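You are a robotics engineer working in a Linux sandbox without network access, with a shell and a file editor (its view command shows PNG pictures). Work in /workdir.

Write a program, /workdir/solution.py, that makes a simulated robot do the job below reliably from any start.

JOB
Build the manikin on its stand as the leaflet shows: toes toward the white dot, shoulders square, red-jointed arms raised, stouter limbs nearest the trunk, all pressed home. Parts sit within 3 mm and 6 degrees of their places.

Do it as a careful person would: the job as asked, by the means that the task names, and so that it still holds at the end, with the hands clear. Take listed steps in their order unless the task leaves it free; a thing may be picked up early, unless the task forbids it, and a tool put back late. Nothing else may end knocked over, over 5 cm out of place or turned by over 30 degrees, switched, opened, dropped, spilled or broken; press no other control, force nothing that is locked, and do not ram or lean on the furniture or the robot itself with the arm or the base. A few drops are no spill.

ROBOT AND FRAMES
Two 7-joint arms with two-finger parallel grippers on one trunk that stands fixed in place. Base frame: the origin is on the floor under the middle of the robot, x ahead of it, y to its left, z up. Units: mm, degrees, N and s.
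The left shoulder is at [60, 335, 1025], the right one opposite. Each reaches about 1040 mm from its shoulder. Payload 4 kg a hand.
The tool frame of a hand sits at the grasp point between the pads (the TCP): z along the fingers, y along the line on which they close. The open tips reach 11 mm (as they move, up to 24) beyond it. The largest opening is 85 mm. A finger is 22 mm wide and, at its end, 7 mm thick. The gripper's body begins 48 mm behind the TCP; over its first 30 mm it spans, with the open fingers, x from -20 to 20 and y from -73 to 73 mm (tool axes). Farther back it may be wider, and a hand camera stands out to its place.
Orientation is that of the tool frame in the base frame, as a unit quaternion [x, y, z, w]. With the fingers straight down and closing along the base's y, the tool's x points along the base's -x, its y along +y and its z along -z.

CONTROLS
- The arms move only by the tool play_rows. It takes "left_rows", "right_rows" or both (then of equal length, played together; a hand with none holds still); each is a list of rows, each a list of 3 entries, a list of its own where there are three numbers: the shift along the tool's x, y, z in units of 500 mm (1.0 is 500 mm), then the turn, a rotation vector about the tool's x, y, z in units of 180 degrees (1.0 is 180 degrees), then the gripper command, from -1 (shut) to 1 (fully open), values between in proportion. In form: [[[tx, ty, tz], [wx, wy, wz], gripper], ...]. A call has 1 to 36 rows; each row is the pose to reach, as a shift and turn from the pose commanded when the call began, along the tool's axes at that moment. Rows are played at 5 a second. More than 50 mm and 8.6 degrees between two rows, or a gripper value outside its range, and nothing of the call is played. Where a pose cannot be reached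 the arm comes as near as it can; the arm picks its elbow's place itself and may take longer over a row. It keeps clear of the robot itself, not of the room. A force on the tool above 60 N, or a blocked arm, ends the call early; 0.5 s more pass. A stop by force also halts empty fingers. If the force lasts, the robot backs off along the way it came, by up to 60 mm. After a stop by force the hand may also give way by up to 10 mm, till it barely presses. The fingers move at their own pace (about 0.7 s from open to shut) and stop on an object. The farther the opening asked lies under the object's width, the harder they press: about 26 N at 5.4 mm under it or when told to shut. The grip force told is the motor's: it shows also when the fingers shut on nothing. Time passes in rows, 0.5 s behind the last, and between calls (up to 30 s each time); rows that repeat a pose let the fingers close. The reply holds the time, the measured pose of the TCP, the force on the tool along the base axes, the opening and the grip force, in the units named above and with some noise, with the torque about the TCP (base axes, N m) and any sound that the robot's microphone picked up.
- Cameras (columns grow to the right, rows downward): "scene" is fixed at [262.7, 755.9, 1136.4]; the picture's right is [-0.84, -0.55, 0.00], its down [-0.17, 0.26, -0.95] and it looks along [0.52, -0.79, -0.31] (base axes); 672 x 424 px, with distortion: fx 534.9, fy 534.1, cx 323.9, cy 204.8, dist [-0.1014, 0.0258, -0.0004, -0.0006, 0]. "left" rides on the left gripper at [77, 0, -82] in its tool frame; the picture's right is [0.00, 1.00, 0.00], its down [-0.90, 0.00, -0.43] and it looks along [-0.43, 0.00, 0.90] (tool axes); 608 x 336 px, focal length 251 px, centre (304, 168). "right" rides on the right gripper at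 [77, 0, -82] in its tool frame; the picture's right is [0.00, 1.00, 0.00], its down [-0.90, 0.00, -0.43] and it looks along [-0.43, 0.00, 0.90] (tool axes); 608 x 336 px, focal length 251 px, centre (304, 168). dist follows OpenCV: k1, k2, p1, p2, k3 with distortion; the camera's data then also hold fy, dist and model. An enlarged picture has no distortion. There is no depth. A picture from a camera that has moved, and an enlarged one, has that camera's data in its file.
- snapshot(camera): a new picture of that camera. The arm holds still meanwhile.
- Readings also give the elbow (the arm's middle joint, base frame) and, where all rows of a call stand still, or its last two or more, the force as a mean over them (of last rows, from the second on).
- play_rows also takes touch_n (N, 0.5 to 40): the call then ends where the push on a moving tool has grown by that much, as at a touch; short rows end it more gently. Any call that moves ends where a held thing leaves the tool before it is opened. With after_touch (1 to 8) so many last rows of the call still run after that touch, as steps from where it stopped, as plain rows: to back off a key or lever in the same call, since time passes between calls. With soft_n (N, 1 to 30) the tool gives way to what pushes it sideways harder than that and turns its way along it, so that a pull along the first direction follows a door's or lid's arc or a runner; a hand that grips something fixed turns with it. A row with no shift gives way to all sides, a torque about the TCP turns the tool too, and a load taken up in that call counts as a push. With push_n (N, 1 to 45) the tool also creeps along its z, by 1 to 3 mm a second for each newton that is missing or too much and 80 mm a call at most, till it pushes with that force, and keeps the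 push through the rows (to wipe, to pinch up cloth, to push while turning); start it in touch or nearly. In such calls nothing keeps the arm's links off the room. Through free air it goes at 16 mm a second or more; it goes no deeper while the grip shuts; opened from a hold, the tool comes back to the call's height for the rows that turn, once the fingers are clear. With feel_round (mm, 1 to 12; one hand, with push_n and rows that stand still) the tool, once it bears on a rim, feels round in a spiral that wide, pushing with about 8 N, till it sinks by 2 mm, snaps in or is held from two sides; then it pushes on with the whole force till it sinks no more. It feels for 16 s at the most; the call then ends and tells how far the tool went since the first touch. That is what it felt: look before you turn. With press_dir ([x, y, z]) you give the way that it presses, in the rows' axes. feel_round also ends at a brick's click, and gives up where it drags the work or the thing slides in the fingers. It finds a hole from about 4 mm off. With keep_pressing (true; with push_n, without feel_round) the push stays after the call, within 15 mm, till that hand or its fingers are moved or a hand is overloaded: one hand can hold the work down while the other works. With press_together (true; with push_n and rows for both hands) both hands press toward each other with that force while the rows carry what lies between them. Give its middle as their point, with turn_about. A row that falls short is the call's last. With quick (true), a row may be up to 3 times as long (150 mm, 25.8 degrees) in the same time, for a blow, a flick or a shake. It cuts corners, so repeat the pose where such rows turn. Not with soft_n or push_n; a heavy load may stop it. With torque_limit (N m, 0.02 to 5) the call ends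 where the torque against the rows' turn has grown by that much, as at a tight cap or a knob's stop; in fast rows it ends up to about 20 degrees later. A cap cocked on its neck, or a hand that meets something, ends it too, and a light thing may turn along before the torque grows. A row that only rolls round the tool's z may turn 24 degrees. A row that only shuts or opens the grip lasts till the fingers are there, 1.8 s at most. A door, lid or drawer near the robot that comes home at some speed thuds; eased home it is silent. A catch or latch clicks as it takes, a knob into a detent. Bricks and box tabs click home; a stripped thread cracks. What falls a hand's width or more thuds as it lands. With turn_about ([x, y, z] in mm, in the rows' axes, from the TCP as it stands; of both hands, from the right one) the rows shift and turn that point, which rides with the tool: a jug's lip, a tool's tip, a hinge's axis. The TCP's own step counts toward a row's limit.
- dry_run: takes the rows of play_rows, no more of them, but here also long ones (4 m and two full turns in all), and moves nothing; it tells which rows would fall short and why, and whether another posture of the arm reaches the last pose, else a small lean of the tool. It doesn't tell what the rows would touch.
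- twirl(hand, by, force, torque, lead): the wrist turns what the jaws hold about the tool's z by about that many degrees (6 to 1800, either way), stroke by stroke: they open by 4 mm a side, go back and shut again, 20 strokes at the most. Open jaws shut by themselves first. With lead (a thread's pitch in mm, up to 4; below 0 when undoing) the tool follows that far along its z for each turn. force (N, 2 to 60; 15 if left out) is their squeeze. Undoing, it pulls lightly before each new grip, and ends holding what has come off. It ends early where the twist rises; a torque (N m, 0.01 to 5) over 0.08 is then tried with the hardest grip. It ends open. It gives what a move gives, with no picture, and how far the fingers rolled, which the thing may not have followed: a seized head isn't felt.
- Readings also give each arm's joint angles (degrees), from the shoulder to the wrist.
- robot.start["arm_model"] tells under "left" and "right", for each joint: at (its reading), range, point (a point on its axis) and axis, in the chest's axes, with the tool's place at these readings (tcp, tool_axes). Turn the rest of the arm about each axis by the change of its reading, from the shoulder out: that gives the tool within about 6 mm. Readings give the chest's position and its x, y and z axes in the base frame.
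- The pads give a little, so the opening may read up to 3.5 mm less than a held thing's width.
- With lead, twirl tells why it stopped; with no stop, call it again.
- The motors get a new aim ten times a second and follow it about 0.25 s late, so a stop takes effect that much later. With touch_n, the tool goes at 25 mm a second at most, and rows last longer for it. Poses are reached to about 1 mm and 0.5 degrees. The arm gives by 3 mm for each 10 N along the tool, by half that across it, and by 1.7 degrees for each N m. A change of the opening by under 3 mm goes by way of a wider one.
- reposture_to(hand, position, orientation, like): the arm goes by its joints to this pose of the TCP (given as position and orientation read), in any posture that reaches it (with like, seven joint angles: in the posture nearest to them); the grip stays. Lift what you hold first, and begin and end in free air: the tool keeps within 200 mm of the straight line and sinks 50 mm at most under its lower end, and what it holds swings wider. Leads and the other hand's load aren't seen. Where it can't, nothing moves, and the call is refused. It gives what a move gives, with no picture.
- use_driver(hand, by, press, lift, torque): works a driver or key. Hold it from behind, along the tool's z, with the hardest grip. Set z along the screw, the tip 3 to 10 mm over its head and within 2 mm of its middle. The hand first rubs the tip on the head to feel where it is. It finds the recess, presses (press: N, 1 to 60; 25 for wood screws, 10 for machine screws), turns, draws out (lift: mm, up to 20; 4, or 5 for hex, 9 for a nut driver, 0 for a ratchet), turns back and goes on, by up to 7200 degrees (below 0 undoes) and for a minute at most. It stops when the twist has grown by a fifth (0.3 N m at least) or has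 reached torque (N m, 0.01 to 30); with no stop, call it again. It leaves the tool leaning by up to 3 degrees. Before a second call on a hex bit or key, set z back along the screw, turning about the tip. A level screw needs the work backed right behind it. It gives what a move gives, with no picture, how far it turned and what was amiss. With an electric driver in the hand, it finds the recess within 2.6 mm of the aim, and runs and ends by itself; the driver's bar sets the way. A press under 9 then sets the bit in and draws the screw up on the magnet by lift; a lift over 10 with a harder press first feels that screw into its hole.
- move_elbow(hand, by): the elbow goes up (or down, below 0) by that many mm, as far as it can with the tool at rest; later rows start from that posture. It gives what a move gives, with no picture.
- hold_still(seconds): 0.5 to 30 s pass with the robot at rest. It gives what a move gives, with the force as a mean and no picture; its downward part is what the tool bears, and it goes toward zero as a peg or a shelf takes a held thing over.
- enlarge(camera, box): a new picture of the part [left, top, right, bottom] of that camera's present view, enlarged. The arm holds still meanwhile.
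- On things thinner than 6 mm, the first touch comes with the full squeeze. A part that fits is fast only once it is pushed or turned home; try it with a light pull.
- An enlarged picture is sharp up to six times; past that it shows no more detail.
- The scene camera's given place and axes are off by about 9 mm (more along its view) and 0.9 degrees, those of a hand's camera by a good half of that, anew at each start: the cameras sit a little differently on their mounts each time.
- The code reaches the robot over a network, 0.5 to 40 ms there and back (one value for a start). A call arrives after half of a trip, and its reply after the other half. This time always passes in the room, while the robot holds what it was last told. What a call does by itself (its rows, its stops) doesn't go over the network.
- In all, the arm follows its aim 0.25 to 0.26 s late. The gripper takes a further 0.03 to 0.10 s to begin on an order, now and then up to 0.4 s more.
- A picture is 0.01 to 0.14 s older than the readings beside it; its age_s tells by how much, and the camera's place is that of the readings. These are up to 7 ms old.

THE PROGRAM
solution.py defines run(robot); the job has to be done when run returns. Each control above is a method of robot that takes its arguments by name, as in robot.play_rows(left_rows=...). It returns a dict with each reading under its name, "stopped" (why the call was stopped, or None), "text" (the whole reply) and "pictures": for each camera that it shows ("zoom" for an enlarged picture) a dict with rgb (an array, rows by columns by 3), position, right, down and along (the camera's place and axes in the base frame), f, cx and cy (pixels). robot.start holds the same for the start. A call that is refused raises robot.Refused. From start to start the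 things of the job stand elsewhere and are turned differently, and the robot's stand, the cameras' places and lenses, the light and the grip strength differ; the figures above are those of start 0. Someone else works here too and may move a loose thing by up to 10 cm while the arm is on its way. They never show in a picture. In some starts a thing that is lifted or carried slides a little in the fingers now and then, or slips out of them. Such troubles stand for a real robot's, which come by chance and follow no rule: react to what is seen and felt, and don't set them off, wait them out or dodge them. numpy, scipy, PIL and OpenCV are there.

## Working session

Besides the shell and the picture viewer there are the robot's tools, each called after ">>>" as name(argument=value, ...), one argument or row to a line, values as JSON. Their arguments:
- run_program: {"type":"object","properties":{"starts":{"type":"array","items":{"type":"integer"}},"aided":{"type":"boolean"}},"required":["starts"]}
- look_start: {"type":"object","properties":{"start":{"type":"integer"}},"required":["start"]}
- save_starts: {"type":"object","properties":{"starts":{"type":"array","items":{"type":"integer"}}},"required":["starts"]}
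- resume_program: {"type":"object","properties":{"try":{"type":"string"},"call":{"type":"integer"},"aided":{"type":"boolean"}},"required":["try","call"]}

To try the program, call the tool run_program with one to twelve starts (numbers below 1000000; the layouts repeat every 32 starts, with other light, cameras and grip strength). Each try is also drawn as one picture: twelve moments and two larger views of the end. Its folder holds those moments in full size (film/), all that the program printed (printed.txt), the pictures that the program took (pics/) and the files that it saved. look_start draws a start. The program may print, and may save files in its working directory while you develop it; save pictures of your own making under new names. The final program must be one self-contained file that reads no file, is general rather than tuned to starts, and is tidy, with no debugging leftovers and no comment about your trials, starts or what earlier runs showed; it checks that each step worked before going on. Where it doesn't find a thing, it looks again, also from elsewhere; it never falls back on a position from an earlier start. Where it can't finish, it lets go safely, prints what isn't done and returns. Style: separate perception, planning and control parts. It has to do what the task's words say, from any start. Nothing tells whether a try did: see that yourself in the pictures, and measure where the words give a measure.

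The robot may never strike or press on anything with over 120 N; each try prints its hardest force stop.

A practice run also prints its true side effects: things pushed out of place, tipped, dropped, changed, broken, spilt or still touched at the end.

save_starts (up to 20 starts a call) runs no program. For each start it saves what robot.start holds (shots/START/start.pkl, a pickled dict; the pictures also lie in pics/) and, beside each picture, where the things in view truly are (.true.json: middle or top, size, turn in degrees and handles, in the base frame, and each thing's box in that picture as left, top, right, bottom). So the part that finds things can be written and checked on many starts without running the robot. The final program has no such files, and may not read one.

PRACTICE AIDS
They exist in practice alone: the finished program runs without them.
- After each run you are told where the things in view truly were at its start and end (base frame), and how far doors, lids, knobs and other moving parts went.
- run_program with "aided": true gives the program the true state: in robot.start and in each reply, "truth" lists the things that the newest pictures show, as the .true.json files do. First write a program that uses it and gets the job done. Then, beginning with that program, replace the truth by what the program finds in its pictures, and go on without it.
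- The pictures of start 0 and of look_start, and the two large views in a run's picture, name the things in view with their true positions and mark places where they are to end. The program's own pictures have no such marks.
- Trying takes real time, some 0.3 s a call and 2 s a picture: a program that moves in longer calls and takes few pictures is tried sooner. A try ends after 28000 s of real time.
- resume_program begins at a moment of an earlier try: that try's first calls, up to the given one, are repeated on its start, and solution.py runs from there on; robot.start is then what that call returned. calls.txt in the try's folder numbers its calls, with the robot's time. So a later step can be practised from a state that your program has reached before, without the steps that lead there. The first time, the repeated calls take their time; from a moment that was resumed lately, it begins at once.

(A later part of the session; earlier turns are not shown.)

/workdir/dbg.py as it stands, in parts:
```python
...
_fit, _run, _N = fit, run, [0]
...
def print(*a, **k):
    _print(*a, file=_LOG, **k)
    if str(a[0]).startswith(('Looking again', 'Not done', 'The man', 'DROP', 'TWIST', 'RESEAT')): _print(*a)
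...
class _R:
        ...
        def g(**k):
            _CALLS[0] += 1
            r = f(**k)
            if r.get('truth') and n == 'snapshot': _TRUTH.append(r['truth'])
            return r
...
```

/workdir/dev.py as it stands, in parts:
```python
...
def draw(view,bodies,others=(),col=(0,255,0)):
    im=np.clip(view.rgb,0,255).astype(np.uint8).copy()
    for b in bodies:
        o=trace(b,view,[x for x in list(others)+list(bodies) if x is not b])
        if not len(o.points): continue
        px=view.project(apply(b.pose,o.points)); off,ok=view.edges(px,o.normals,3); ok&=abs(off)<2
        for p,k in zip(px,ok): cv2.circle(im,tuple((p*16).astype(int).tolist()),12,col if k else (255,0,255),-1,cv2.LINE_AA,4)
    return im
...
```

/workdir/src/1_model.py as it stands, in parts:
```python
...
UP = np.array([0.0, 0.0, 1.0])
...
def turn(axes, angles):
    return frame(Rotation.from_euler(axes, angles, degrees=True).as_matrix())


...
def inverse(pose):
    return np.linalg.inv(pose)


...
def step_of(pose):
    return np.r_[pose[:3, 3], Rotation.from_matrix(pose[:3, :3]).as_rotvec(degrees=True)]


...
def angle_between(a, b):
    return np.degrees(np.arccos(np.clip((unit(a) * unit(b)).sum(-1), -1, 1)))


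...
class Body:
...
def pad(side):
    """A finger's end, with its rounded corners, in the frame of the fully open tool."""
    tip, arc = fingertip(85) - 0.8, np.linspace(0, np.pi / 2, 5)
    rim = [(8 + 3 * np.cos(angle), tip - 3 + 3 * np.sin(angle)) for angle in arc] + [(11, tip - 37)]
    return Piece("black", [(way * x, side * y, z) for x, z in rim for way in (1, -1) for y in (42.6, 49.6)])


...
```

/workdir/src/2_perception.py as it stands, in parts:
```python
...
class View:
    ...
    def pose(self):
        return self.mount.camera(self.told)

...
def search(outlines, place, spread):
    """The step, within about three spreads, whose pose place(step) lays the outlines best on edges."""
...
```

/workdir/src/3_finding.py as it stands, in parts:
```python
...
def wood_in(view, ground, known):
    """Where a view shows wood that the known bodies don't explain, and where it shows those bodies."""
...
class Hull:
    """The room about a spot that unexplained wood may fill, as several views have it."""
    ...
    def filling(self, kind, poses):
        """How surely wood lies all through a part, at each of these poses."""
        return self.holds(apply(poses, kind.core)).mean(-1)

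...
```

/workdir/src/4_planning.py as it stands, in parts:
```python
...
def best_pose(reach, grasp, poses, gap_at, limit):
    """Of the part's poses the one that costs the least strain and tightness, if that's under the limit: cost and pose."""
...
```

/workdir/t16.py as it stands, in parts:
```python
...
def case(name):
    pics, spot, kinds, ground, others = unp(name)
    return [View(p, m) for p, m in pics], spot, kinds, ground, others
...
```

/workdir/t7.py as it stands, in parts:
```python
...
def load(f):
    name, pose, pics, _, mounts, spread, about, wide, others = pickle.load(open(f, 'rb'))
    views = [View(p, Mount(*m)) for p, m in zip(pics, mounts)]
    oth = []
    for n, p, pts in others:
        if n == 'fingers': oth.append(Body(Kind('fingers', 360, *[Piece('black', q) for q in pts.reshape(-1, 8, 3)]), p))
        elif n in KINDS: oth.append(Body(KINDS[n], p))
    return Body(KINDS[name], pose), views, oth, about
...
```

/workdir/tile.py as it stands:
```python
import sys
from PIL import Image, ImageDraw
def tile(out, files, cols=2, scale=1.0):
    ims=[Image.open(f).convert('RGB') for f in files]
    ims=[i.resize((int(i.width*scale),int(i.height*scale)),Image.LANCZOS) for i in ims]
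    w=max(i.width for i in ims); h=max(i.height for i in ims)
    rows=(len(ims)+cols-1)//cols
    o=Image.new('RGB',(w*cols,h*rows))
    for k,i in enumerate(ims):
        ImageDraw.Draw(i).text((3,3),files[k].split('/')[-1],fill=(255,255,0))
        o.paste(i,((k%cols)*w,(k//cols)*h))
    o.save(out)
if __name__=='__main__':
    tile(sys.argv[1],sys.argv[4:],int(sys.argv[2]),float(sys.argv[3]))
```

```bash
cd /workdir && grep -nE "^(Looking|PLAN|RELAY|RESCUE|STATE| RESEAT|  SLIP|  FALLEN|  SURVEY|CAL|TCP|Not|The)" runs/038_start72/log.txt | cut -c1-260 | head -120
```

```text
5:CAL 14 [748.4   -1.46 757.9    0.     0.   -89.27] 0.39 [-4.21  0.93 -0.77 -0.2  -0.2  -0.08] [ 2.17 -0.34  4.46 -0.16 -0.37 -0.01] [-0.52 -0.25  0.41]
6:TCP [-0.52 -0.46 -0.18] [-0.17 -0.07  0.22]
27:  FALLEN2 [ 760. -315.  755.] 5 ['chest'] [] ('chest', array([ 744.1, -313.4,  768.2]), 'tilt 0', 'gap -0.2') cpu 6
28:  SURVEY wanted {} lying []
29:STATE 97 0
30:PLAN foot left at [665. 214. 755.] az 12 1 lean 45 45 w 14.1 cost 1.9 2.8
45:STATE 127 1
46:PLAN foot right at [ 660. -211.  755.] az -2 1 lean 45 45 w 14.4 cost 2.4 3.5
60:STATE 156 2
61:PLAN shin right at [ 747. -224.  771.] az 10 21 lean 45 45 w 14.4 cost 0.2 0.2
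77:STATE 189 3
78:PLAN shin left at [758. 194. 771.] az -10 -79 lean 45 45 w 14.4 cost 0.2 0.8
94:STATE 224 4
95:PLAN thigh right at [ 741. -403.  772.] az -10 21 lean 45 45 w 19.6 cost 0.2 0.2
110:STATE 254 5
111:PLAN thigh left at [721. 369. 772.] az -0 -79 lean 45 45 w 19.6 cost 0.2 1.0
125:STATE 287 6
126:PLAN hip block left at [740. 281. 760.] az 12 1 lean 45 45 w 43.7 cost 0.6 1.2
131:  SLIP hip block [727.3, 82.7, 891.1]
132:Looking again: the hip block slipped out of the fingers.
162:  FALLEN57 [745. 149. 755.] 5 ['hip block'] [0.44 0.41 0.58 0.35 0.44 0.42 0.35 0.34] None cpu 53
169:  FALLEN69 [565.  -5. 755.] 5 ['hip block'] [] None cpu 0
170:  FALLEN70 [ 561. -128.  755.] 5 ['hip block'] [] None cpu 1
171:  FALLEN71 [ 560. -519.  755.] 5 ['hip block'] [] None cpu 0
172:  FALLEN72 [ 558. -355.  755.] 3 ['hip block'] [] None cpu 1
173:  FALLEN73 [557. 528. 755.] 5 ['hip block'] [] None cpu 0
174:  FALLEN74 [995.  84. 755.] 4 ['hip block'] [] None cpu 0
175:  SURVEY wanted {'hip block': 1} lying []
177:STATE 481 6
178:Looking again: no hip block is to be seen.
208:  FALLEN83 [745. 149. 755.] 5 ['hip block'] [0.41 0.28 0.54 0.48 0.57 0.33 0.44 0.39] None cpu 50
219:  FALLEN95 [566.  -8. 755.] 5 ['hip block'] [] None cpu 1
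220:  FALLEN96 [ 561. -129.  755.] 5 ['hip block'] [] None cpu 0
221:  FALLEN97 [ 560. -515.  755.] 5 ['hip block'] [] None cpu 1
222:  FALLEN98 [559. 374. 755.] 3 ['hip block'] [] None cpu 1
223:  FALLEN99 [ 558. -355.  755.] 3 ['hip block'] [] None cpu 1
224:  FALLEN100 [557. 528. 755.] 5 ['hip block'] [] None cpu 1
225:  FALLEN101 [ 556. -106.  755.] 5 ['hip block'] [] None cpu 0
226:  FALLEN102 [990.  74. 755.] 4 ['hip block'] [] None cpu 1
227:  SURVEY wanted {'hip block': 1} lying []
229:STATE 689 6
230:Looking again: no hip block is to be seen.
260:  FALLEN111 [746. 151. 755.] 5 ['hip block'] [0.42 0.99 0.59 0.46 0.43 0.34 0.53 0.33] ('hip block', array([746.1, 148.1, 756.1]), 'tilt 19', 'gap -0.2') cpu 64
261:  SURVEY wanted {} lying [('hip block', array([746., 148., 756.]), 19)]
263:STATE 747 6
264:PLAN hip block left at [746. 148. 756.] az -10 1 lean 34 45 w 43.7 cost 0.6 7.0
282:STATE 785 7
283:PLAN waist ball left at [651. 314. 756.] az 20 -39 lean 45 45 w 22.7 cost 1.8 2.5
298:STATE 820 8
299:PLAN chest right at [ 744. -313.  768.] az -2 1 lean 45 45 w 68.0 cost 0.2 0.3
313:STATE 852 9
314:PLAN head right at [ 662. -361.  767.] az -10 31 lean 45 45 w 22.9 cost 0.2 0.2
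336:STATE 889 10
337:PLAN upper arm left at [682. 167. 768.] az -20 -69 lean 45 45 w 14.4 cost 0.6 1.3
353:STATE 920 11
354:PLAN upper arm right at [ 664. -311.  767.] az -10 71 lean 45 45 w 14.4 cost 0.6 1.4
369:STATE 954 12
370:PLAN forearm left at [641. 363. 764.] az -0 -29 lean 35 35 w 11.3 cost 0.5 1.0
386:STATE 987 13
387:PLAN forearm right at [ 661. -411.  764.] az -10 21 lean 45 45 w 11.3 cost 0.6 0.9
401:STATE 1016 14
402:PLAN hand left at [662. 265. 762.] az 7 1 lean 45 45 w 13.5 cost 0.2 0.7
421:Looking again: the hand is not seen at its place.
461:  FALLEN209 [808.  63. 755.] 5 ['hand'] [] ('hand', array([821.2,  52.3, 744.4]), 'tilt 94', 'gap 0.1') cpu 3
462:  SURVEY wanted {} lying [('hand', array([821.,  52., 744.]), 94)]
464:STATE 1118 14
465:PLAN hand right at [ 666. -261.  762.] az -3 1 lean 45 45 w 13.5 cost 0.2 0.7
477:STATE 1150 15
478: RESEAT hand -2.8 True
488:STATE 1165 15
489:PLAN none
490:RELAY hand left at [821.  52. 744.] to [647. 100. 745.] az -38 -0 lean 41 41 cost 11.9
496:Looking again: the hand was laid out for a better grasp.
536:  FALLEN241 [651. 107. 755.] 5 ['hand'] [] ('hand', array([657.6,  99.1, 744.1]), 'tilt 94', 'gap -0.2') cpu 3
537:  SURVEY wanted {} lying [('hand', array([658.,  99., 744.]), 94)]
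539:STATE 1254 15
540:PLAN hand left at [658.  99. 744.] az -170 1 lean 4 90 w 13.5 cost 6.2 7.7
543:Looking again: the hand is not where it was.
592:  FALLEN263 [598.  36. 755.] 5 ['hand'] [0.29 0.23 0.31 0.24 0.22 0.28 0.25 0.25] None cpu 51
595:  FALLEN275 [598.  61. 755.] 5 ['hand'] [] ('hand', array([602.2,  50.7, 744.1]), 'tilt 94', 'gap -0.2') cpu 4
596:  SURVEY wanted {} lying [('hand', array([602.,  51., 744.]), 94)]
598:STATE 1351 15
599:PLAN hand right at [602.  51. 744.] az 165 1 lean 4 90 w 13.5 cost 6.2 8.3
604:Looking again: the fingers missed the hand.
651:  FALLEN297 [599.  37. 755.] 5 ['hand'] [0.36 0.36 0.3  0.43 0.2  0.31] None cpu 45
662:  FALLEN307 [598.  62. 755.] 5 ['hand'] [0.31 0.31 0.33 0.32 0.19 0.22 0.13] None cpu 40
677:  FALLEN318 [565.  -9. 755.] 5 ['hand'] [0.31 0.35] None cpu 18
678:  FALLEN323 [ 561. -130.  755.] 5 ['hand'] [] None cpu 1
681:  FALLEN324 [ 560. -520.  755.] 5 ['hand'] [0.25 0.25] None cpu 9
682:  FALLEN327 [ 558. -357.  755.] 3 ['hand'] [] None cpu 0
683:  FALLEN328 [557. 530. 755.] 5 ['hand'] [] None cpu 0
684:  FALLEN329 [551. -98. 755.] 5 ['hand'] [] None cpu 1
689:  FALLEN330 [994.  85. 755.] 3 ['hand'] [0.64 0.6  0.53 0.49] None cpu 10
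690:  SURVEY wanted {'hand': 1} lying []
692:STATE 1591 15
693:Looking again: no hand is to be seen.
733:  FALLEN352 [599.  38. 755.] 5 ['hand'] [] ('hand', array([602.7,  52.1, 744. ]), 'tilt 94', 'gap -0.3') cpu 4
734:  SURVEY wanted {} lying [('hand', array([603.,  52., 744.]), 94)]
736:STATE 1662 15
737:PLAN hand left at [603.  52. 744.] az 172 1 lean 4 90 w 13.5 cost 6.2 10.6
743:Looking again: the fingers missed the hand.
783:  FALLEN374 [598.  28. 755.] 5 ['hand'] [] ('hand', array([601.6,  41.9, 744. ]), 'tilt 94', 'gap -0.3') cpu 4
784:  SURVEY wanted {} lying [('hand', array([602.,  42., 744.]), 94)]
786:STATE 1746 15
787:PLAN hand right at [602.  42. 744.] az 173 1 lean 4 90 w 13.5 cost 6.2 14.1
792:Looking again: the fingers missed the hand.
836:  FALLEN396 [598.  31. 755.] 5 ['hand'] [0.93 0.94 0.44 0.46] ('hand', array([601.1,  45.9, 744.1]), 'tilt 94', 'gap -0.2') cpu 31
837:  SURVEY wanted {} lying [('hand', array([601.,  46., 744.]), 94)]
839:STATE 1830 15
840:PLAN hand right at [601.  46. 744.] az 168 1 lean 4 90 w 13.5 cost 6.2 15.9
846:Looking again: the fingers missed the hand.
847:Not done: one hand is not mounted.
```

```bash
cd /workdir && sed -n '402,422p;464,497p;539,544p;598,605p;736,744p;786,793p;839,848p' runs/038_start72/log.txt | cut -c1-250
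```

```text
PLAN hand left at [662. 265. 762.] az 7 1 lean 45 45 w 13.5 cost 0.2 0.7
  fit179 see_part hand [-0.36  0.32  0.01 -0.    0.    4.33] 0.99 [(97, 98)] at [661.31 265.31 748.92] tilt 0.0
  fit180 see_part hand [-0.01  0.13  0.   -0.    0.    0.29] 1.00 [(120, 100)] at [661.31 265.44 748.92] tilt 0.0
  fingers left 0 13.3 25.9 [ 0.06  0.   -0.05] [  60.   78.   74.  119.   49.  -45. -110.] 1144.3
  fit181 see_bearers forearm [-0.08  0.32  0.02  0.    0.    0.  ] 0.93 [(117, 93)] at [748.59  25.49 967.92] tilt 0.0
  fit182 see_bearers forearm [-0.34 -0.13  0.   -0.    0.   -0.  ] 0.98 [(55, 98)] at [748.26  25.36 967.91] tilt 0.0
  fit183 register forearm [-0.27 -1.3   1.21  0.    0.    0.  ] 0.94 [(142, 93)] at [747.99  24.06 969.11] tilt 0.0
  fit184 see_held hand [ 1.62  0.14  0.12  1.8  -0.54 -0.4 ] 0.34 [(22, 54), (13, 0)] at [ 720.07   23.81 1013.92] tilt 2.0
  fit185 see_held hand [ 1.46  0.14 -1.76 -0.1  -2.57 -1.05] 0.29 [(22, 54), (26, 7)] at [ 719.64   24.35 1012.05] tilt 2.9
  fit186 see_held hand [-14.03  -0.44   2.46  -1.53  19.59  -0.02] 0.13 [(38, 39), (112, 4)] at [ 741.23   25.6  1017.06] tilt 19.3
  fit187 see_held hand [ 2.04  0.03 -0.07  2.09  2.   -4.86] 0.50 [(14, 92), (12, 0)] at [ 720.33   23.82 1013.74] tilt 2.6
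  fit188 see_held hand [ 2.86  0.32 -0.35  4.24  2.81  1.32] 0.29 [(30, 46), (19, 0)] at [ 719.79   22.96 1013.51] tilt 4.9
  fit189 see_held hand [ 2.24  0.04 -0.43 -0.05  0.38  1.15] 0.25 [(25, 40), (15, 0)] at [ 719.69   24.43 1013.37] tilt 0.1
  fit190 see_held hand [ 1.07  0.49 -0.15 -1.07 -1.31  8.72] 0.92 [(24, 91)] at [ 720.38   24.23 1013.65] tilt 2.0
  above [-0.02 -0.22 10.08]
   >> left 1165.4 set_fingers  ['heard: thud']
  fingers left 18.7 19.0 0.1 [-0.01  0.17  0.05] [  69.   60.   87.   76.  113.  -48. -172.] 1165.4
  fit191 examine hand [-0.72  0.34 -0.3  -0.    0.02 -3.24] 0.08 [(87, 12), (138, 5)] at [747.54  25.7  998.6 ] tilt 0.0
  DEV hand (-26.5, 241) None True
Looking again: the hand is not seen at its place.
  fit192 <genexpr> stand [-0.44 -0.85  0.   -0.   -0.    0.04] 0.98 [(385, 96), (404, 98)] at [748.13  -1.98 757.9 ] tilt 0.0
STATE 1118 14
PLAN hand right at [ 666. -261.  762.] az -3 1 lean 45 45 w 13.5 cost 0.2 0.7
  fit212 see_part hand [-0.09  0.34  0.01 -0.    0.    0.58] 1.00 [(99, 100)] at [ 665.64 -260.52  748.93] tilt 0.0
  fit213 see_part hand [ 0.39 -0.3   0.01 -0.    0.    0.  ] 1.00 [(119, 100)] at [ 666.04 -260.82  748.94] tilt 0.0
  fingers right 0 13.3 25.4 [ 0.02 -0.01  0.03] [ 11.  49.  -0. 119. -19. -33.   6.] 1242.0
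  fit214 see_bearers forearm [ 0.2  -0.54  0.02  0.    0.    0.  ] 0.98 [(115, 98)] at [748.87 -29.01 967.92] tilt 0.0
  fit215 see_bearers forearm [0.36 1.23 0.01 0.   0.   0.  ] 0.97 [(61, 96)] at [749.23 -27.78 967.91] tilt 0.0
  fit216 register forearm [-0.94  0.65  1.49 -0.    0.    0.  ] 0.99 [(149, 99)] at [748.29 -27.14 969.4 ] tilt 0.0
  fit217 see_held hand [-0.96 -0.18  0.05  0.28 -0.69  0.64] 0.98 [(43, 97)] at [ 722.07  -28.71 1012.57] tilt 0.8
  above [0.02 0.57 9.84]
  fingers right 24.3 24.4 0.0 [-0.09 -0.17  0.24] [ 64.  47.  61.  76. -37.  34.  -6.] 1262.3
  fit218 examine hand [-0.51  0.15  2.12  0.02  0.27 -2.66] 0.83 [(142, 100), (93, 55)] at [ 748.65  -27.63 1001.03] tilt 0.3
  DEV hand (26.5, 241) -2.8 True
STATE 1150 15
 RESEAT hand -2.8 True
  fit219 see_part hand [-0.48  0.16  0.01 -0.    0.    2.51] 0.91 [(88, 90)] at [ 748.75  -27.63 1001.03] tilt 0.0
  fit220 see_part hand [ 0.16  0.25 -0.   -0.   -0.   -0.03] 1.00 [(89, 100)] at [ 748.91  -27.37 1001.03] tilt 0.0
  fingers right 0 13.2 26.4 [-0.15 -0.05  0.02] [ 63.  47.  61.  75. -37.  36.  -6.] 1274.6
  above [ 0.15 -0.26  2.35]
   >> right 1276.0 nudge  ['heard: snap']
     [-0.25 -0.46  1.05] [ 0.  -0.2  2. ] 13.2 1
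  fingers right 24.2 24.4 0.1 [ 0.09 -0.04  0.39] [ 63.  47.  61.  76. -37.  35.  -6.] 1277.3
  fit221 examine hand [-0.35 -0.42  0.48 -0.06  0.3  -1.12] 0.96 [(143, 93), (90, 100)] at [748.81 -28.21 999.38] tilt 0.3
  DEV hand (26.5, 241) -1.3 False
STATE 1165 15
PLAN none
RELAY hand left at [821.  52. 744.] to [647. 100. 745.] az -38 -0 lean 41 41 cost 11.9
  fit222 see_part hand [ 0.15  0.26  0.01  0.    0.   -0.42] 0.98 [(124, 97)] at [810.81  60.98 745.31] tilt 94.0
  fit223 see_part hand [0.18 0.21 0.01 0.   0.   0.15] 0.95 [(129, 95)] at [810.97  61.16 745.32] tilt 94.0
  fingers left 0 13.3 25.7 [ 0.04  0.   -0.2 ] [ 20.  65.  13.  67. 107. -26. -98.] 1301.5
   >> left 1311.4 follow stopped in row 15 (left hand): the force on the tool changed by as muc []
  fingers left 20.8 20.7 0.1 [-0.17  0.01  0.43] [ 54.  56.  36. 106.  18. -11. -60.] 1312.7
Looking again: the hand was laid out for a better grasp.
  fit224 <genexpr> stand [-0.62 -0.5   0.   -0.   -0.    0.05] 0.97 [(387, 95), (401, 98)] at [748.08  -1.78 757.9 ] tilt 0.0
STATE 1254 15
PLAN hand left at [658.  99. 744.] az -170 1 lean 4 90 w 13.5 cost 6.2 7.7
  fit244 see_part hand [-0.12 -0.06  0.02 -0.    0.   -0.14] 1.00 [(127, 100)] at [644.22  96.73 745.03] tilt 94.0
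  fit245 see_part hand [ 0. -0. -0.  0. -0. -0.] 0.00 [(124, 0)] at [644.22  96.73 745.03] tilt 94.0
Looking again: the hand is not where it was.
  fit246 <genexpr> stand [-0.07  0.1   0.   -0.   -0.   -0.13] 0.99 [(389, 99), (398, 98)] at [748.01  -1.69 757.9 ] tilt 0.0
STATE 1351 15
PLAN hand right at [602.  51. 744.] az 165 1 lean 4 90 w 13.5 cost 6.2 8.3
  fit278 see_part hand [0.08 0.38 0.02 0.   0.   0.04] 1.00 [(127, 100)] at [589.24  54.44 745.02] tilt 94.0
  fit279 see_part hand [0.03 0.03 0.03 0.   0.   0.1 ] 1.00 [(124, 100)] at [589.26  54.45 745.05] tilt 94.0
  fingers right 0 3.0 20.7 [0.01 0.41 3.58] [  24.   69.  -33.   46. -151.  -73.  118.] 1504.2
  fingers right 24.5 24.6 0.1 [-0.09 -0.07  1.32] [  23.   70.  -33.   46. -151.  -73.  119.] 1505.5
Looking again: the fingers missed the hand.
  fit280 <genexpr> stand [ 0.27 -0.34  0.   -0.   -0.    0.15] 0.97 [(385, 96), (396, 98)] at [748.28  -2.02 757.9 ] tilt 0.0
STATE 1662 15
PLAN hand left at [603.  52. 744.] az 172 1 lean 4 90 w 13.5 cost 6.2 10.6
  fit355 see_part hand [-0.19  0.29  0.02 -0.    0.    0.05] 1.00 [(127, 100)] at [589.19  54.29 745.01] tilt 94.0
  fit356 see_part hand [-0.18  0.    0.04  0.    0.    0.05] 1.00 [(125, 100)] at [589.01  54.28 745.05] tilt 94.0
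   >> left 1847.2 set_fingers stopped in row 3 (left hand): the held thing left the tool; the comman []
  fingers left 0 0.1 21.1 [-0.2  -0.55  4.34] [ 13.  62. -32.  62.  29.  66. -36.] 1847.2
  fingers left 24.5 24.7 0.1 [ 0.01  0.12 -0.09] [ 13.  62. -32.  62.  29.  66. -36.] 1848.5
Looking again: the fingers missed the hand.
  fit357 <genexpr> stand [-0.04  0.01  0.   -0.   -0.   -0.11] 0.99 [(388, 98), (399, 98)] at [748.09  -1.87 757.9 ] tilt 0.0
STATE 1746 15
PLAN hand right at [602.  42. 744.] az 173 1 lean 4 90 w 13.5 cost 6.2 14.1
  fit377 see_part hand [ 0.29  0.21  0.02  0.    0.   -0.43] 1.00 [(127, 100)] at [588.58  43.92 744.96] tilt 94.0
  fit378 see_part hand [-0.27  0.04  0.03  0.    0.   -0.14] 1.00 [(111, 100)] at [588.31  43.99 744.99] tilt 94.0
  fingers right 0 7.9 25.7 [ 0.32 -0.6   3.71] [  23.   69.  -33.   47. -151.  -73.  125.] 1924.3
  fingers right 24.5 24.6 0.1 [-0.12 -0.02  0.28] [  23.   69.  -33.   47. -151.  -73.  125.] 1927.0
Looking again: the fingers missed the hand.
  fit379 <genexpr> stand [ 0.09 -0.12  0.   -0.   -0.   -0.14] 0.98 [(391, 97), (400, 98)] at [748.18  -2.   757.9 ] tilt 0.0
STATE 1830 15
PLAN hand right at [601.  46. 744.] az 168 1 lean 4 90 w 13.5 cost 6.2 15.9
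  fit403 see_part hand [ 0.18 -0.38  0.01  0.    0.    0.2 ] 0.99 [(125, 99)] at [588.1   48.16 745.02] tilt 94.0
  fit404 see_part hand [0.02 0.16 0.01 0.   0.   0.09] 0.98 [(125, 97)] at [588.11  48.3  745.02] tilt 94.0
   >> right 2036.1 set_fingers stopped in row 3 (right hand): the held thing left the tool; the comma []
  fingers right 0 0.0 21.0 [ 0.09 -0.25  3.37] [ 22.  69. -36.  48.  32.  73. 121.] 2036.1
  fingers right 24.5 24.8 0.1 [0.01 0.29 0.33] [ 22.  69. -36.  48.  32.  73. 121.] 2037.7
Looking again: the fingers missed the hand.
Not done: one hand is not mounted.
REAL 3405 CPU 691
```

```bash
cd /workdir && python tile.py v/a.png 1 1 runs/038_start72/fit183.jpg runs/038_start72/fit184.jpg runs/038_start72/fit190.jpg && python tile.py v/b.png 1 0.8 runs/038_start72/fallen057.jpg runs/038_start72/fallen111.jpg; ls runs/038_start72/film
```

```text
00_0s.png
01_65s.png
02_118s.png
03_192s.png
04_294s.png
05_476s.png
06_728s.png
07_899s.png
08_1109s.png
09_1367s.png
10_1719s.png
11_2048s.png
```

View /workdir/v/a.png

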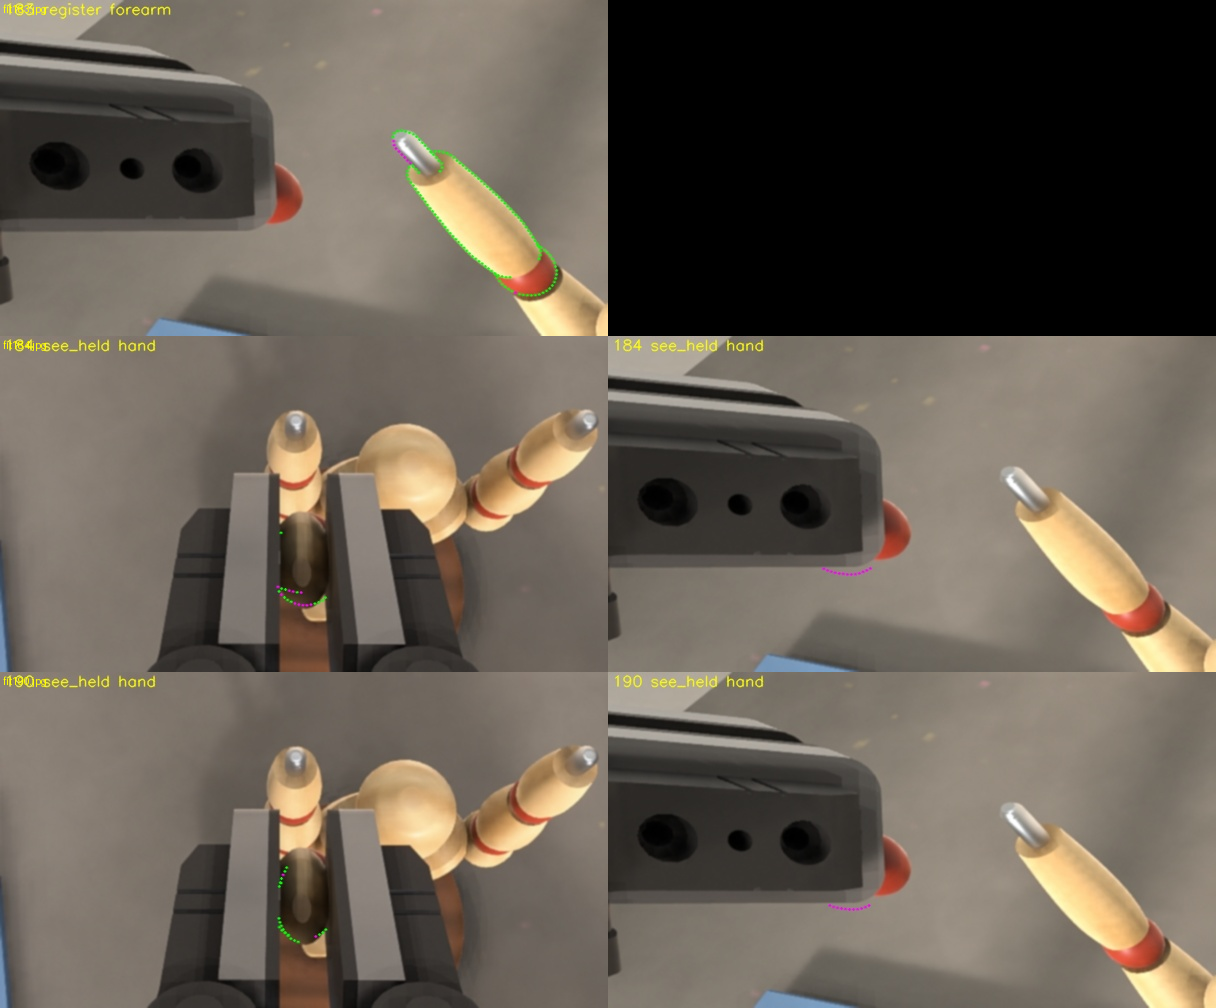

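View /workdir/v/b.png

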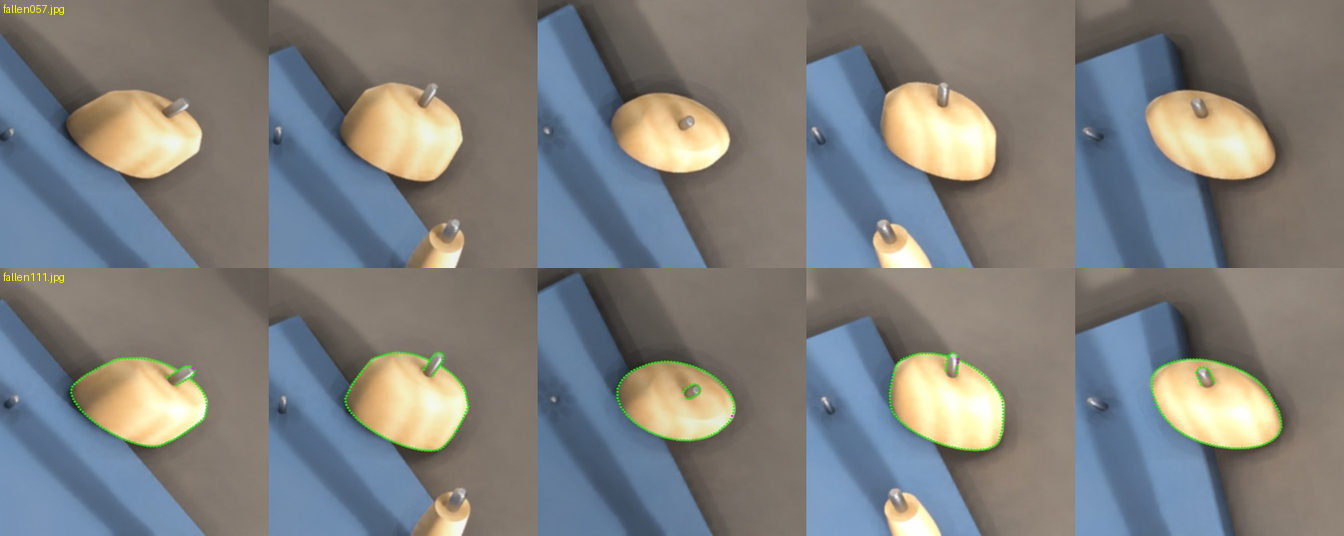

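```bash
cd /workdir && for f in runs/*/log.txt; do awk -v f=$f '/^(PLAN|RELAY|RESCUE)/{p=$0} /fingers missed/{print f, p}' $f; done | cut -c1-170; echo; echo "picks of fallen parts"; cat runs/03[3-8]*/log.txt | grep -E "^PLAN" | awk '{c=$(NF-1); if (c>3.0) print}' | cut -c1-120 | sort | awk '{print}' | head -70; ls runs/*/fallen*.pkl | wc -l; cat t28.py t16.py
```

```text
runs/034_start50/log.txt PLAN forearm right at [ 650. -311.  754.] az 123 45 lean 27 65 w 11.3 cost 4.5 8.0
runs/035_start46/log.txt PLAN foot left at [702. -56. 765.] az -6 -7 lean 45 45 w 14.1 cost 1.9 2.7
runs/035_start46/log.txt PLAN foot left at [668. 209. 756.] az 15 -7 lean 45 45 w 14.4 cost 2.4 3.7
runs/038_start72/log.txt PLAN hand right at [602.  51. 744.] az 165 1 lean 4 90 w 13.5 cost 6.2 8.3
runs/038_start72/log.txt PLAN hand left at [603.  52. 744.] az 172 1 lean 4 90 w 13.5 cost 6.2 10.6
runs/038_start72/log.txt PLAN hand right at [602.  42. 744.] az 173 1 lean 4 90 w 13.5 cost 6.2 14.1
runs/038_start72/log.txt PLAN hand right at [601.  46. 744.] az 168 1 lean 4 90 w 13.5 cost 6.2 15.9

picks of fallen parts
PLAN foot left at [748.  24. 765.] az -12 1 lean 45 45 w 14.4 cost 3.8 5.9
PLAN forearm right at [ 646. -354.  755.] az -173 25 lean 18 65 w 11.3 cost 3.1 4.3
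PLAN forearm right at [ 650. -311.  754.] az 123 45 lean 27 65 w 11.3 cost 4.5 8.0
PLAN forearm right at [ 661. -144.  745.] az 104 5 lean 27 65 w 11.3 cost 3.1 6.5
PLAN forearm right at [635. -31. 745.] az -14 19 lean 7 100 w 11.3 cost 5.5 7.2
PLAN hand left at [603.  52. 744.] az 172 1 lean 4 90 w 13.5 cost 6.2 10.6
PLAN hand left at [658.  99. 744.] az -170 1 lean 4 90 w 13.5 cost 6.2 7.7
PLAN hand left at [665. 252. 762.] az 5 -21 lean 45 45 w 13.5 cost 8.2 8.6
PLAN hand left at [669. 107. 744.] az 166 -10 lean 4 90 w 13.5 cost 4.8 7.4
PLAN hand left at [683. 279. 762.] az 1 -17 lean 45 45 w 13.5 cost 8.2 8.6
PLAN hand right at [ 601. -138.  744.] az -139 -11 lean 14 80 w 13.5 cost 5.5 7.2
PLAN hand right at [ 627. -157.  745.] az 42 2 lean 29 65 w 13.5 cost 4.5 10.7
PLAN hand right at [ 674. -254.  762.] az -10 5 lean 45 45 w 13.5 cost 8.2 8.7
PLAN hand right at [ 675. -105.  744.] az 111 4 lean 29 65 w 13.5 cost 4.5 7.7
PLAN hand right at [ 680. -224.  762.] az -20 2 lean 45 45 w 13.5 cost 8.2 8.9
PLAN hand right at [ 682. -263.  763.] az 2 21 lean 45 45 w 13.5 cost 8.2 8.6
PLAN hand right at [ 693. -260.  762.] az -4 8 lean 45 45 w 13.5 cost 8.2 8.6
PLAN hand right at [601.  46. 744.] az 168 1 lean 4 90 w 13.5 cost 6.2 15.9
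PLAN hand right at [602.  42. 744.] az 173 1 lean 4 90 w 13.5 cost 6.2 14.1
PLAN hand right at [602.  51. 744.] az 165 1 lean 4 90 w 13.5 cost 6.2 8.3
PLAN head right at [743. -89. 749.] az -11 24 lean 26 100 w 22.9 cost 4.3 4.8
PLAN none
PLAN none
PLAN none
PLAN none
PLAN none
PLAN none
PLAN none
PLAN none
PLAN none
PLAN none
PLAN none
PLAN none
PLAN none
PLAN none
PLAN thigh right at [ 711. -144.  749.] az 90 43 lean 5 90 w 19.6 cost 4.4 6.4
188
from t16 import *
import re, os
from multiprocessing import Pool
def one(a):
    f, line = a
    views, spot, kinds, ground, others = case(f)
    t=time.time(); b = find_fallen(views, spot, kinds, ground, others)
    old = re.search(r"\('([a-z ]+)', array\(\[(.*?)\]\), 'tilt (\d+)", line)
    old = old and (old[1], np.array(old[2].split(','),float), int(old[3]))
    new = b and (b.kind.name, b.centre.round(1), round(float(angle_between(b.pose[:3,2],UP))))
    same = (not old and not new) or (old and new and old[0]==new[0] and np.linalg.norm(old[1]-new[1])<1.2 and abs(old[2]-new[2])<5)
    sup = b and round(float(fit(b,views,[0]*6,others,wide=False).support),2)
    return same, f'{f} {spot.round()} {old} {new} {sup} {time.time()-t:.0f}s', time.time()-t
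cases=[]
for log in sorted(glob.glob(sys.argv[1]+'/log.txt')):
    seen=[]
    for l in open(log):
        m=re.match(r' *FALLEN(\d+) \[(.*?)\]',l)
        if m and '[] None' not in l:
            f=log.replace('log.txt',f'fallen{int(m[1]):03}.pkl'); s=np.array(m[2].split(),float)
            if os.path.exists(f) and not any(np.linalg.norm(s-o)<2.5 for o in seen): cases.append((f,l)); seen.append(s)
print(len(cases))
cv2.setNumThreads(1)
with Pool(2) as p:
    R=[]
    for r in p.imap(one,cases,1): R.append(r); print("ok " if r[0] else "DIFF", r[1], flush=True)
for same,txt,t in []:
    if not same: print(txt)
print(sum(bool(r[0]) for r in R), np.mean([r[2] for r in R]))
import sys, pickle, time, glob
from solution import *
import solution as S
from t7 import draw
np.set_printoptions(precision=2, suppress=True, linewidth=170)
_KINDS = {k.name: k for k in PARTS + [STAND, PEG]}
class U(pickle.Unpickler):
    def persistent_load(s, p):
        if p[0] == 'K': return _KINDS[p[1]]
        if p[0] == 'R': return None
        if p[0] == 'C': return getattr(S, p[1])
        o = s.seen.get(p[1])
        if o is None: o = s.seen[p[1]] = object.__new__(getattr(S, p[2]))
        if p[0] == 'N': o.__dict__.update(p[3])
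        return o
def unp(name):
    u = U(open(name, 'rb')); u.seen = {}
    return u.load()
def case(name):
    pics, spot, kinds, ground, others = unp(name)
    return [View(p, m) for p, m in pics], spot, kinds, ground, others
if __name__ == '__main__':
    views, spot, kinds, ground, others = case(sys.argv[1])
    hull = Hull(views, spot, ground, others)
    rows = []
    for k in kinds:
        pose, share = hull.best_pose(k); print(k.name, share, step_of(pose), Body(k, pose).centre)
        rows.append(np.hstack([draw(v, Body(k, pose), others, '')[:, 136:472] for v in views]))
    rows.append(np.hstack([np.dstack([wood_in(v, ground, others)[0] * 255] * 3)[:, 136:472] for v in views]))
    cv2.imwrite('v/a.png', np.vstack(rows)[..., ::-1])
    print('volume', (hull.filled > 0.5).sum() * 1.5 ** 3)
```

```bash
cd /workdir && cat runs/03[3-8]*/log.txt | grep "see_held" | python -c "
import sys,re,collections
d=collections.defaultdict(list)
for l in sys.stdin:
    m=re.search(r'see_held (.*?) \[.*\] ([\d.]+) \[(.*)\] at',l)
    if not m: continue
    n=[int(a) for a,b in re.findall(r'\((\d+), (\d+)\)',m[3])]
    d[m[1]].append((float(m[2]),sum(n),len(n)))
import numpy as np
for k,v in d.items():
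    v=np.array(v); g=v[v[:,0]>0.87]
    print(k,len(v),len(g),np.percentile(g[:,1],[0,2,10,50]),(g[:,2]==2).mean().round(2))
"; cat drill.py; cat t7.py
```

```text
foot 82 69 [29.  29.  35.8 91. ] 0.83
shin 68 61 [170.  171.2 178.  201. ] 1.0
thigh 80 54 [191.  194.3 203.  236. ] 1.0
hip block 39 26 [125.  125.5 131.  190.5] 0.88
waist ball 34 27 [100.  100.  107.6 160. ] 1.0
chest 29 29 [252.  252.  254.8 329. ] 0.55
head 39 23 [101.   106.72 122.4  134.  ] 1.0
upper arm 58 58 [161.   184.42 190.4  208.  ] 1.0
forearm 90 48 [107.  107.  115.8 129. ] 1.0
hand 94 55 [24.   38.08 45.4  73.  ] 0.55


# ---- practice drills (development only): parts are let fall or turned on purpose
_P_DROP, _P_TWIST = _DRILL
_RNG, _DROP = [None], {'in': None, 'n': Counter()}
def _rng(arm):
    if _RNG[0] is None: _RNG[0] = np.random.default_rng(int(abs(np.sum(arm.robot.start['left_joint angles'])) * 1000) + _SEED)
    return _RNG[0]
_tk = Builder.take
def _t(s, arm, move):
    _tk(s, arm, move); r = _rng(arm); k = move.part.kind
    loose = any(move.part is b for b in s.work.loose)
    _DROP['in'] = int(r.integers(2, 26)) if loose and r.random() < _P_DROP * {FOOT: 3, WAIST: 2.5, HAND: 1.5}.get(k, 1) * 0.25 ** _DROP['n'][k] else None
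Builder.take = _t
_pl = Arm.play
def _p2(s, poses, **o):
    n = _DROP['in']
    if s.held and n is not None and not o:
        if n >= len(poses): _DROP['in'] -= len(poses)
        else:
            _DROP['in'] = None; _DROP['n'][s.held.kind] += 1
            k = s.held.kind; poses = poses[:n + 3]; rows = s.rows(poses)
            for row in rows[s.name + '_rows'][n:]: row[2] = min((s.width + 6) / 42.5 - 1, 1)
            s.reading = s.call('play_rows', **rows); print('DROP', k.name, s.load.centre.round())
            s.held = None; s.opening = s.width + 3
            raise Setback(f'the {k.name} was let fall')
    return _pl(s, poses, **o)
Arm.play = _p2
_mt = Builder.mount
def _m(s, arm, place, goal):
    k = arm.held.kind; r = _rng(arm)
    if k is HAND and r.random() < _P_TWIST:
        a = r.choice([-1, 1]) * r.uniform(5, 25); print('TWIST', k.name, round(a)); goal = goal @ turn('z', a)
    return _mt(s, arm, place, goal)
Builder.mount = _m
PATIENCE = 5
_ts = Builder.take_stock
def _t3(s):
    if _CALLS[0] > 1700: raise RuntimeError('drill time is up')
    _ts(s)
Builder.take_stock = _t3
import sys, pickle, glob, re
from solution import *
import solution as S
np.set_printoptions(precision=2, suppress=True, linewidth=170)
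KINDS = {k.name: k for k in PARTS + [STAND]}
def load(f):
    name, pose, pics, _, mounts, spread, about, wide, others = pickle.load(open(f, 'rb'))
    views = [View(p, Mount(*m)) for p, m in zip(pics, mounts)]
    oth = []
    for n, p, pts in others:
        if n == 'fingers': oth.append(Body(Kind('fingers', 360, *[Piece('black', q) for q in pts.reshape(-1, 8, 3)]), p))
        elif n in KINDS: oth.append(Body(KINDS[n], p))
    return Body(KINDS[name], pose), views, oth, about
def draw(view, b, others, txt):
    im = np.clip(view.rgb, 0, 255).astype(np.uint8).copy()
    o = trace(b, view, others)
    if len(o.points):
        px = view.project(apply(b.pose, o.points)); off, ok = view.edges(px, o.normals, 3); ok &= abs(off) < 2
        for p, k in zip(px, ok): cv2.circle(im, tuple((p * 16).astype(int).tolist()), 12, (0, 255, 0) if k else (255, 0, 255), -1, cv2.LINE_AA, 4)
    cv2.putText(im, txt, (4, 14), 0, .5, (255, 255, 0), 1, cv2.LINE_AA)
    return im
def firsts(run):
    prev = False
    for l in open(run + '/log.txt'):
        if l.startswith('PLAN'): prev = True; hand = 'L' if ' left ' in l else 'R'
        m = re.match(r'  fit(\d+) see_held', l)
        if m and prev: prev = False; yield f'{run}/fit{int(m[1]):03}.pkl', hand
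if __name__ == '__main__':
  for run in sys.argv[1:]:
    for f, hand in firsts(run):
        b, views, oth, about = load(f)
        r = fit(b, views, [1, 0.8, 1, 4, 1.5, 1.5 * (b.kind.period > 0)], oth, about)
        T = views[0].tool; ax = r.body.pose[:3, 2]; jaws = T[:3, 1]
        g = apply(inverse(T) @ r.body.pose, (0, *GRIP_POINTS[b.kind][0]))
        print(f[9:], hand, '%-10s' % b.kind.name, 'y %5.2f roll %5.1f pitch %5.1f' % (g[1], np.degrees(ax @ jaws), np.degrees(ax @ np.cross(jaws, UP))), '%.2f' % r.support, [(len(h), int(100 * h.mean())) for h in r.hits])
```

```bash
cd /workdir && cat > t32.py <<'E'
from t16 import *
rows=[]
for f in sys.argv[1:]:
    views, spot, kinds, ground, others = case(f)
    hull = Hull(views, spot, ground, others)
    k=kinds[0]; pose=hull.best_pose(k); print(f, spot, k.name, hull.filling(k,pose), Body(k,pose).centre, angle_between(pose[:3,2],UP), 'vol', (hull.filled>0.5).sum()*1.5**3)
    rows.append(np.hstack([draw(v, Body(k, pose), others, '')[:, 136:472] for v in views]))
    rows.append(np.hstack([np.dstack([wood_in(v, ground, others)[0] * 255] * 3)[:, 136:472] for v in views]))
w=max(r.shape[1] for r in rows)
cv2.imwrite('v/a.png', cv2.resize(np.vstack([np.pad(r,((0,0),(0,w-r.shape[1]),(0,0))) for r in rows])[..., ::-1],None,fx=.7,fy=.7,interpolation=cv2.INTER_AREA))
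E
OMP_NUM_THREADS=1 python t32.py runs/038_start72/fallen297.pkl runs/038_start72/fallen057.pkl
```

```text
(no output)
```

View /workdir/v/a.png

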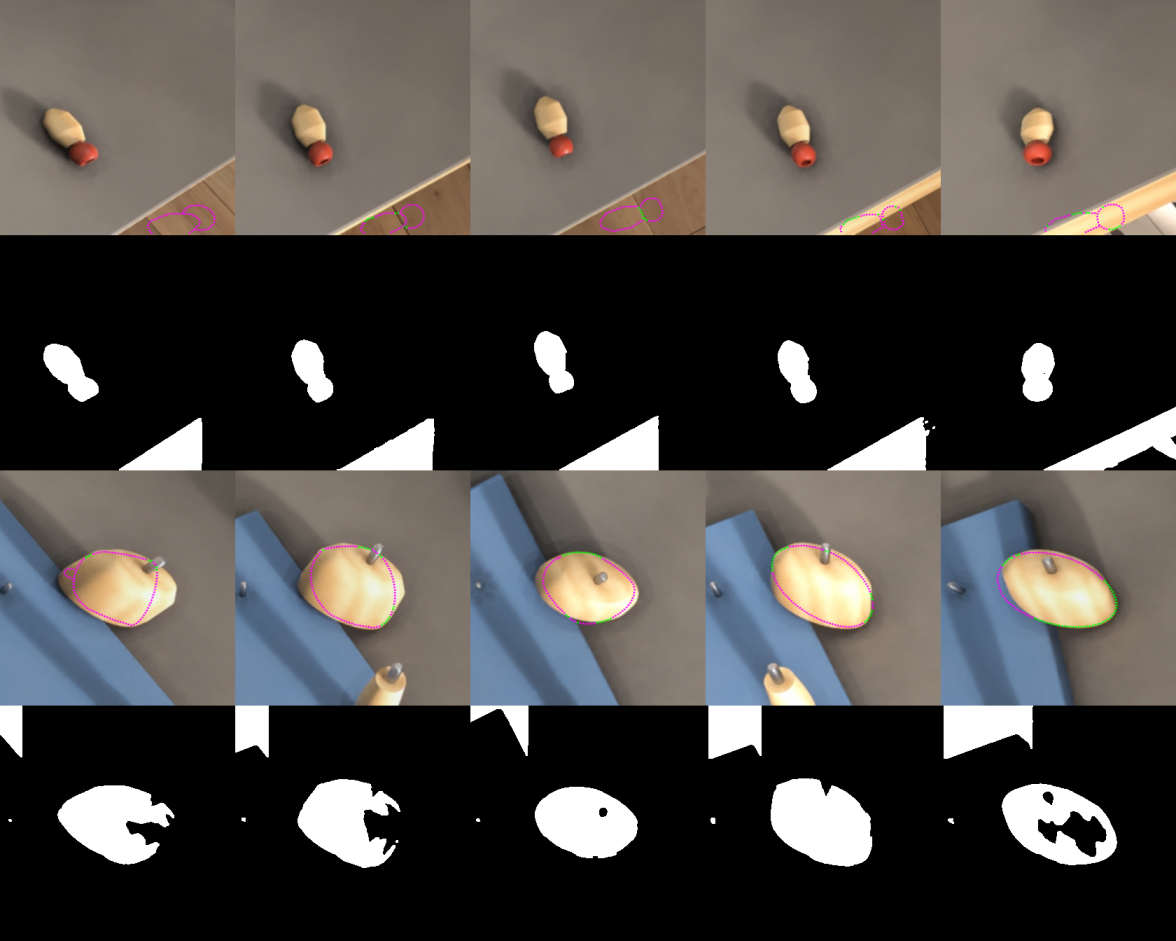

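```bash
cd /workdir && cat > t33.py <<'E'
from t16 import *
import builtins; P=builtins.print
views, spot, kinds, ground, others = case('runs/038_start72/fallen057.pkl')
for v,pts in ((views[4],[(136+150,175),(136+120,170),(136+100,160),(136+250,60)]),(views[0],[(136+215,185),(136+130,175),(136+250,60)])):
    for x,y in pts: P((x,y), v.rgb[y,x], v.tones[y,x])
# tables and wood over many starts
import os
for f in sorted(glob.glob('runs/0*/fallen*.pkl'))[::9]:
    try: views, spot, kinds, ground, others = case(f)
    except Exception as e: continue
    v=views[len(views)//2]; w,_=wood_in(v,ground,others); w=w>0
    P(f, np.median(v.rgb.reshape(-1,3),0), np.median(v.warmth).round(2), w.sum(), w.any() and np.percentile(v.rgb[...,0][w],[10,50,95]))
E
OMP_NUM_THREADS=1 python t33.py
```

```text
(286, 175) [239.57 241.1  212.44] [0.12 0.13 2.74]
(256, 170) [239.43 231.19 183.74] [0.25 0.19 2.71]
(236, 160) [236.32 202.24 147.5 ] [0.45 0.15 2.65]
(386, 60) [129.57 119.32 109.13] [0.16 0.01 2.42]
(351, 185) [240.99 243.98 229.93] [0.05 0.07 2.75]
(266, 175) [204.   158.49 106.83] [0.61 0.13 2.54]
(386, 60) [121.02 110.56 102.27] [ 0.16 -0.01  2.39]
runs/034_start44/fallen167.pkl [88.78 89.47 83.97] 0.08 10193 [ 82.14 114.18 133.32]
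runs/035_start10/fallen104.pkl [ 85.2  111.3  143.53] -0.49 4003 [ 71.77  89.36 194.67]
runs/035_start10/fallen201.pkl [101.79  99.56  95.42] 0.06 13949 [105.68 127.63 187.4 ]
runs/035_start10/fallen254.pkl [105.72 100.61  94.74] 0.09 24500 [ 81.12  98.1  154.3 ]
runs/035_start12/fallen113.pkl [131.37 123.3  116.31] 0.11 6930 [ 93.5  210.99 240.12]
runs/035_start17/fallen008.pkl [106.24  99.84  92.51] 0.1 17840 [104.6  124.49 152.76]
runs/035_start17/fallen027.pkl [95.56 92.42 92.71] 0.11 6079 [ 70.11 172.83 187.94]
runs/035_start17/fallen036.pkl [186.16 175.94 165.98] 0.11 7319 [ 65.52 106.   151.05]
runs/035_start4/fallen021.pkl [129.   104.87  79.86] 0.45 3610 [ 99.86 146.35 253.3 ]
runs/035_start4/fallen033.pkl [122.96 104.17  87.77] 0.54 6079 [135.68 180.2  225.25]
runs/035_start46/fallen104.pkl [ 73.06  90.54 111.09] -0.4 9584 [63.07 78.02 92.15]
runs/035_start46/fallen133.pkl [79.14 71.65 63.07] 0.19 2719 [37.15 57.37 81.75]
runs/035_start46/fallen151.pkl [68.79 81.83 89.2 ] -0.38 6441 [ 56.87  75.35 151.03]
runs/035_start46/fallen169.pkl [ 76.76  95.94 118.16] -0.4 10759 [ 66.31  86.55 162.8 ]
runs/035_start7/fallen064.pkl [114.71 103.53  98.88] 0.09 8830 [ 78.18 194.4  218.27]
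runs/035_start7/fallen108.pkl [209.81 196.42 187.55] 0.1 55743 [170.28 246.51 247.78]
runs/035_start7/fallen126.pkl [147.42 132.92 122.01] 0.41 1780 [117.46 199.3  251.82]
runs/038_start65/fallen002.pkl [ 97.73 110.25 121.29] -0.42 27679 [103.2  150.81 200.42]
runs/038_start72/fallen083.pkl [111.86 124.83 117.97] 0.13 21318 [ 67.31 106.41 252.4 ]
runs/038_start72/fallen111.pkl [101.9  114.39 108.02] 0.13 20463 [ 59.25  89.1  232.08]
runs/038_start72/fallen324.pkl [157.38 135.6  113.33] 0.33 11521 [134.24 152.61 253.75]
```

```bash
cd /workdir && cat > t34.py <<'E'
from t7 import *
import builtins; P=builtins.print
b, views, oth, about = load('runs/038_start72/fit184.pkl')
rows=[]
for sw in (-60,-40,-20,20,40,60):
    start = Body(b.kind, about @ turn('y', sw) @ inverse(about) @ b.pose)
    f = S._fit(start, views, [2.5, 0.7, 2.5, 4, 6, 8], oth, about)
    P(sw, step_of(inverse(about) @ f.body.pose @ inverse(b.pose) @ about), round(f.support,2), [(len(h), int(100*h.mean())) for h in f.hits])
    if sw<0 or f.support>0.8: rows.append(np.hstack([draw(v, f.body, oth, str(sw)) for v in views]))
cv2.imwrite('v/a.png', np.vstack(rows)[..., ::-1])
E
OMP_NUM_THREADS=1 python t34.py
```

```text
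-60 [ -7.18  -0.23   0.05   3.22 -52.44   4.19] 0.18 [(36, 33), (31, 0)]
-40 [ -4.29  -0.36   2.54   2.24 -33.64  -1.05] 0.3 [(27, 51), (30, 10)]
-20 [ -0.38  -0.32  -0.47  -1.6  -13.2    0.61] 0.26 [(19, 52), (19, 0)]
20 [ 0.88  0.14 -1.44  2.5  18.07 -1.43] 0.86 [(15, 66), (20, 100)]
40 [ 3.22  0.   -3.78 -2.73 32.36  3.79] 0.69 [(25, 44), (20, 100)]
60 [ 6.85  0.26 -5.59  2.24 53.27 -2.78] 0.71 [(22, 45), (20, 100)]
```

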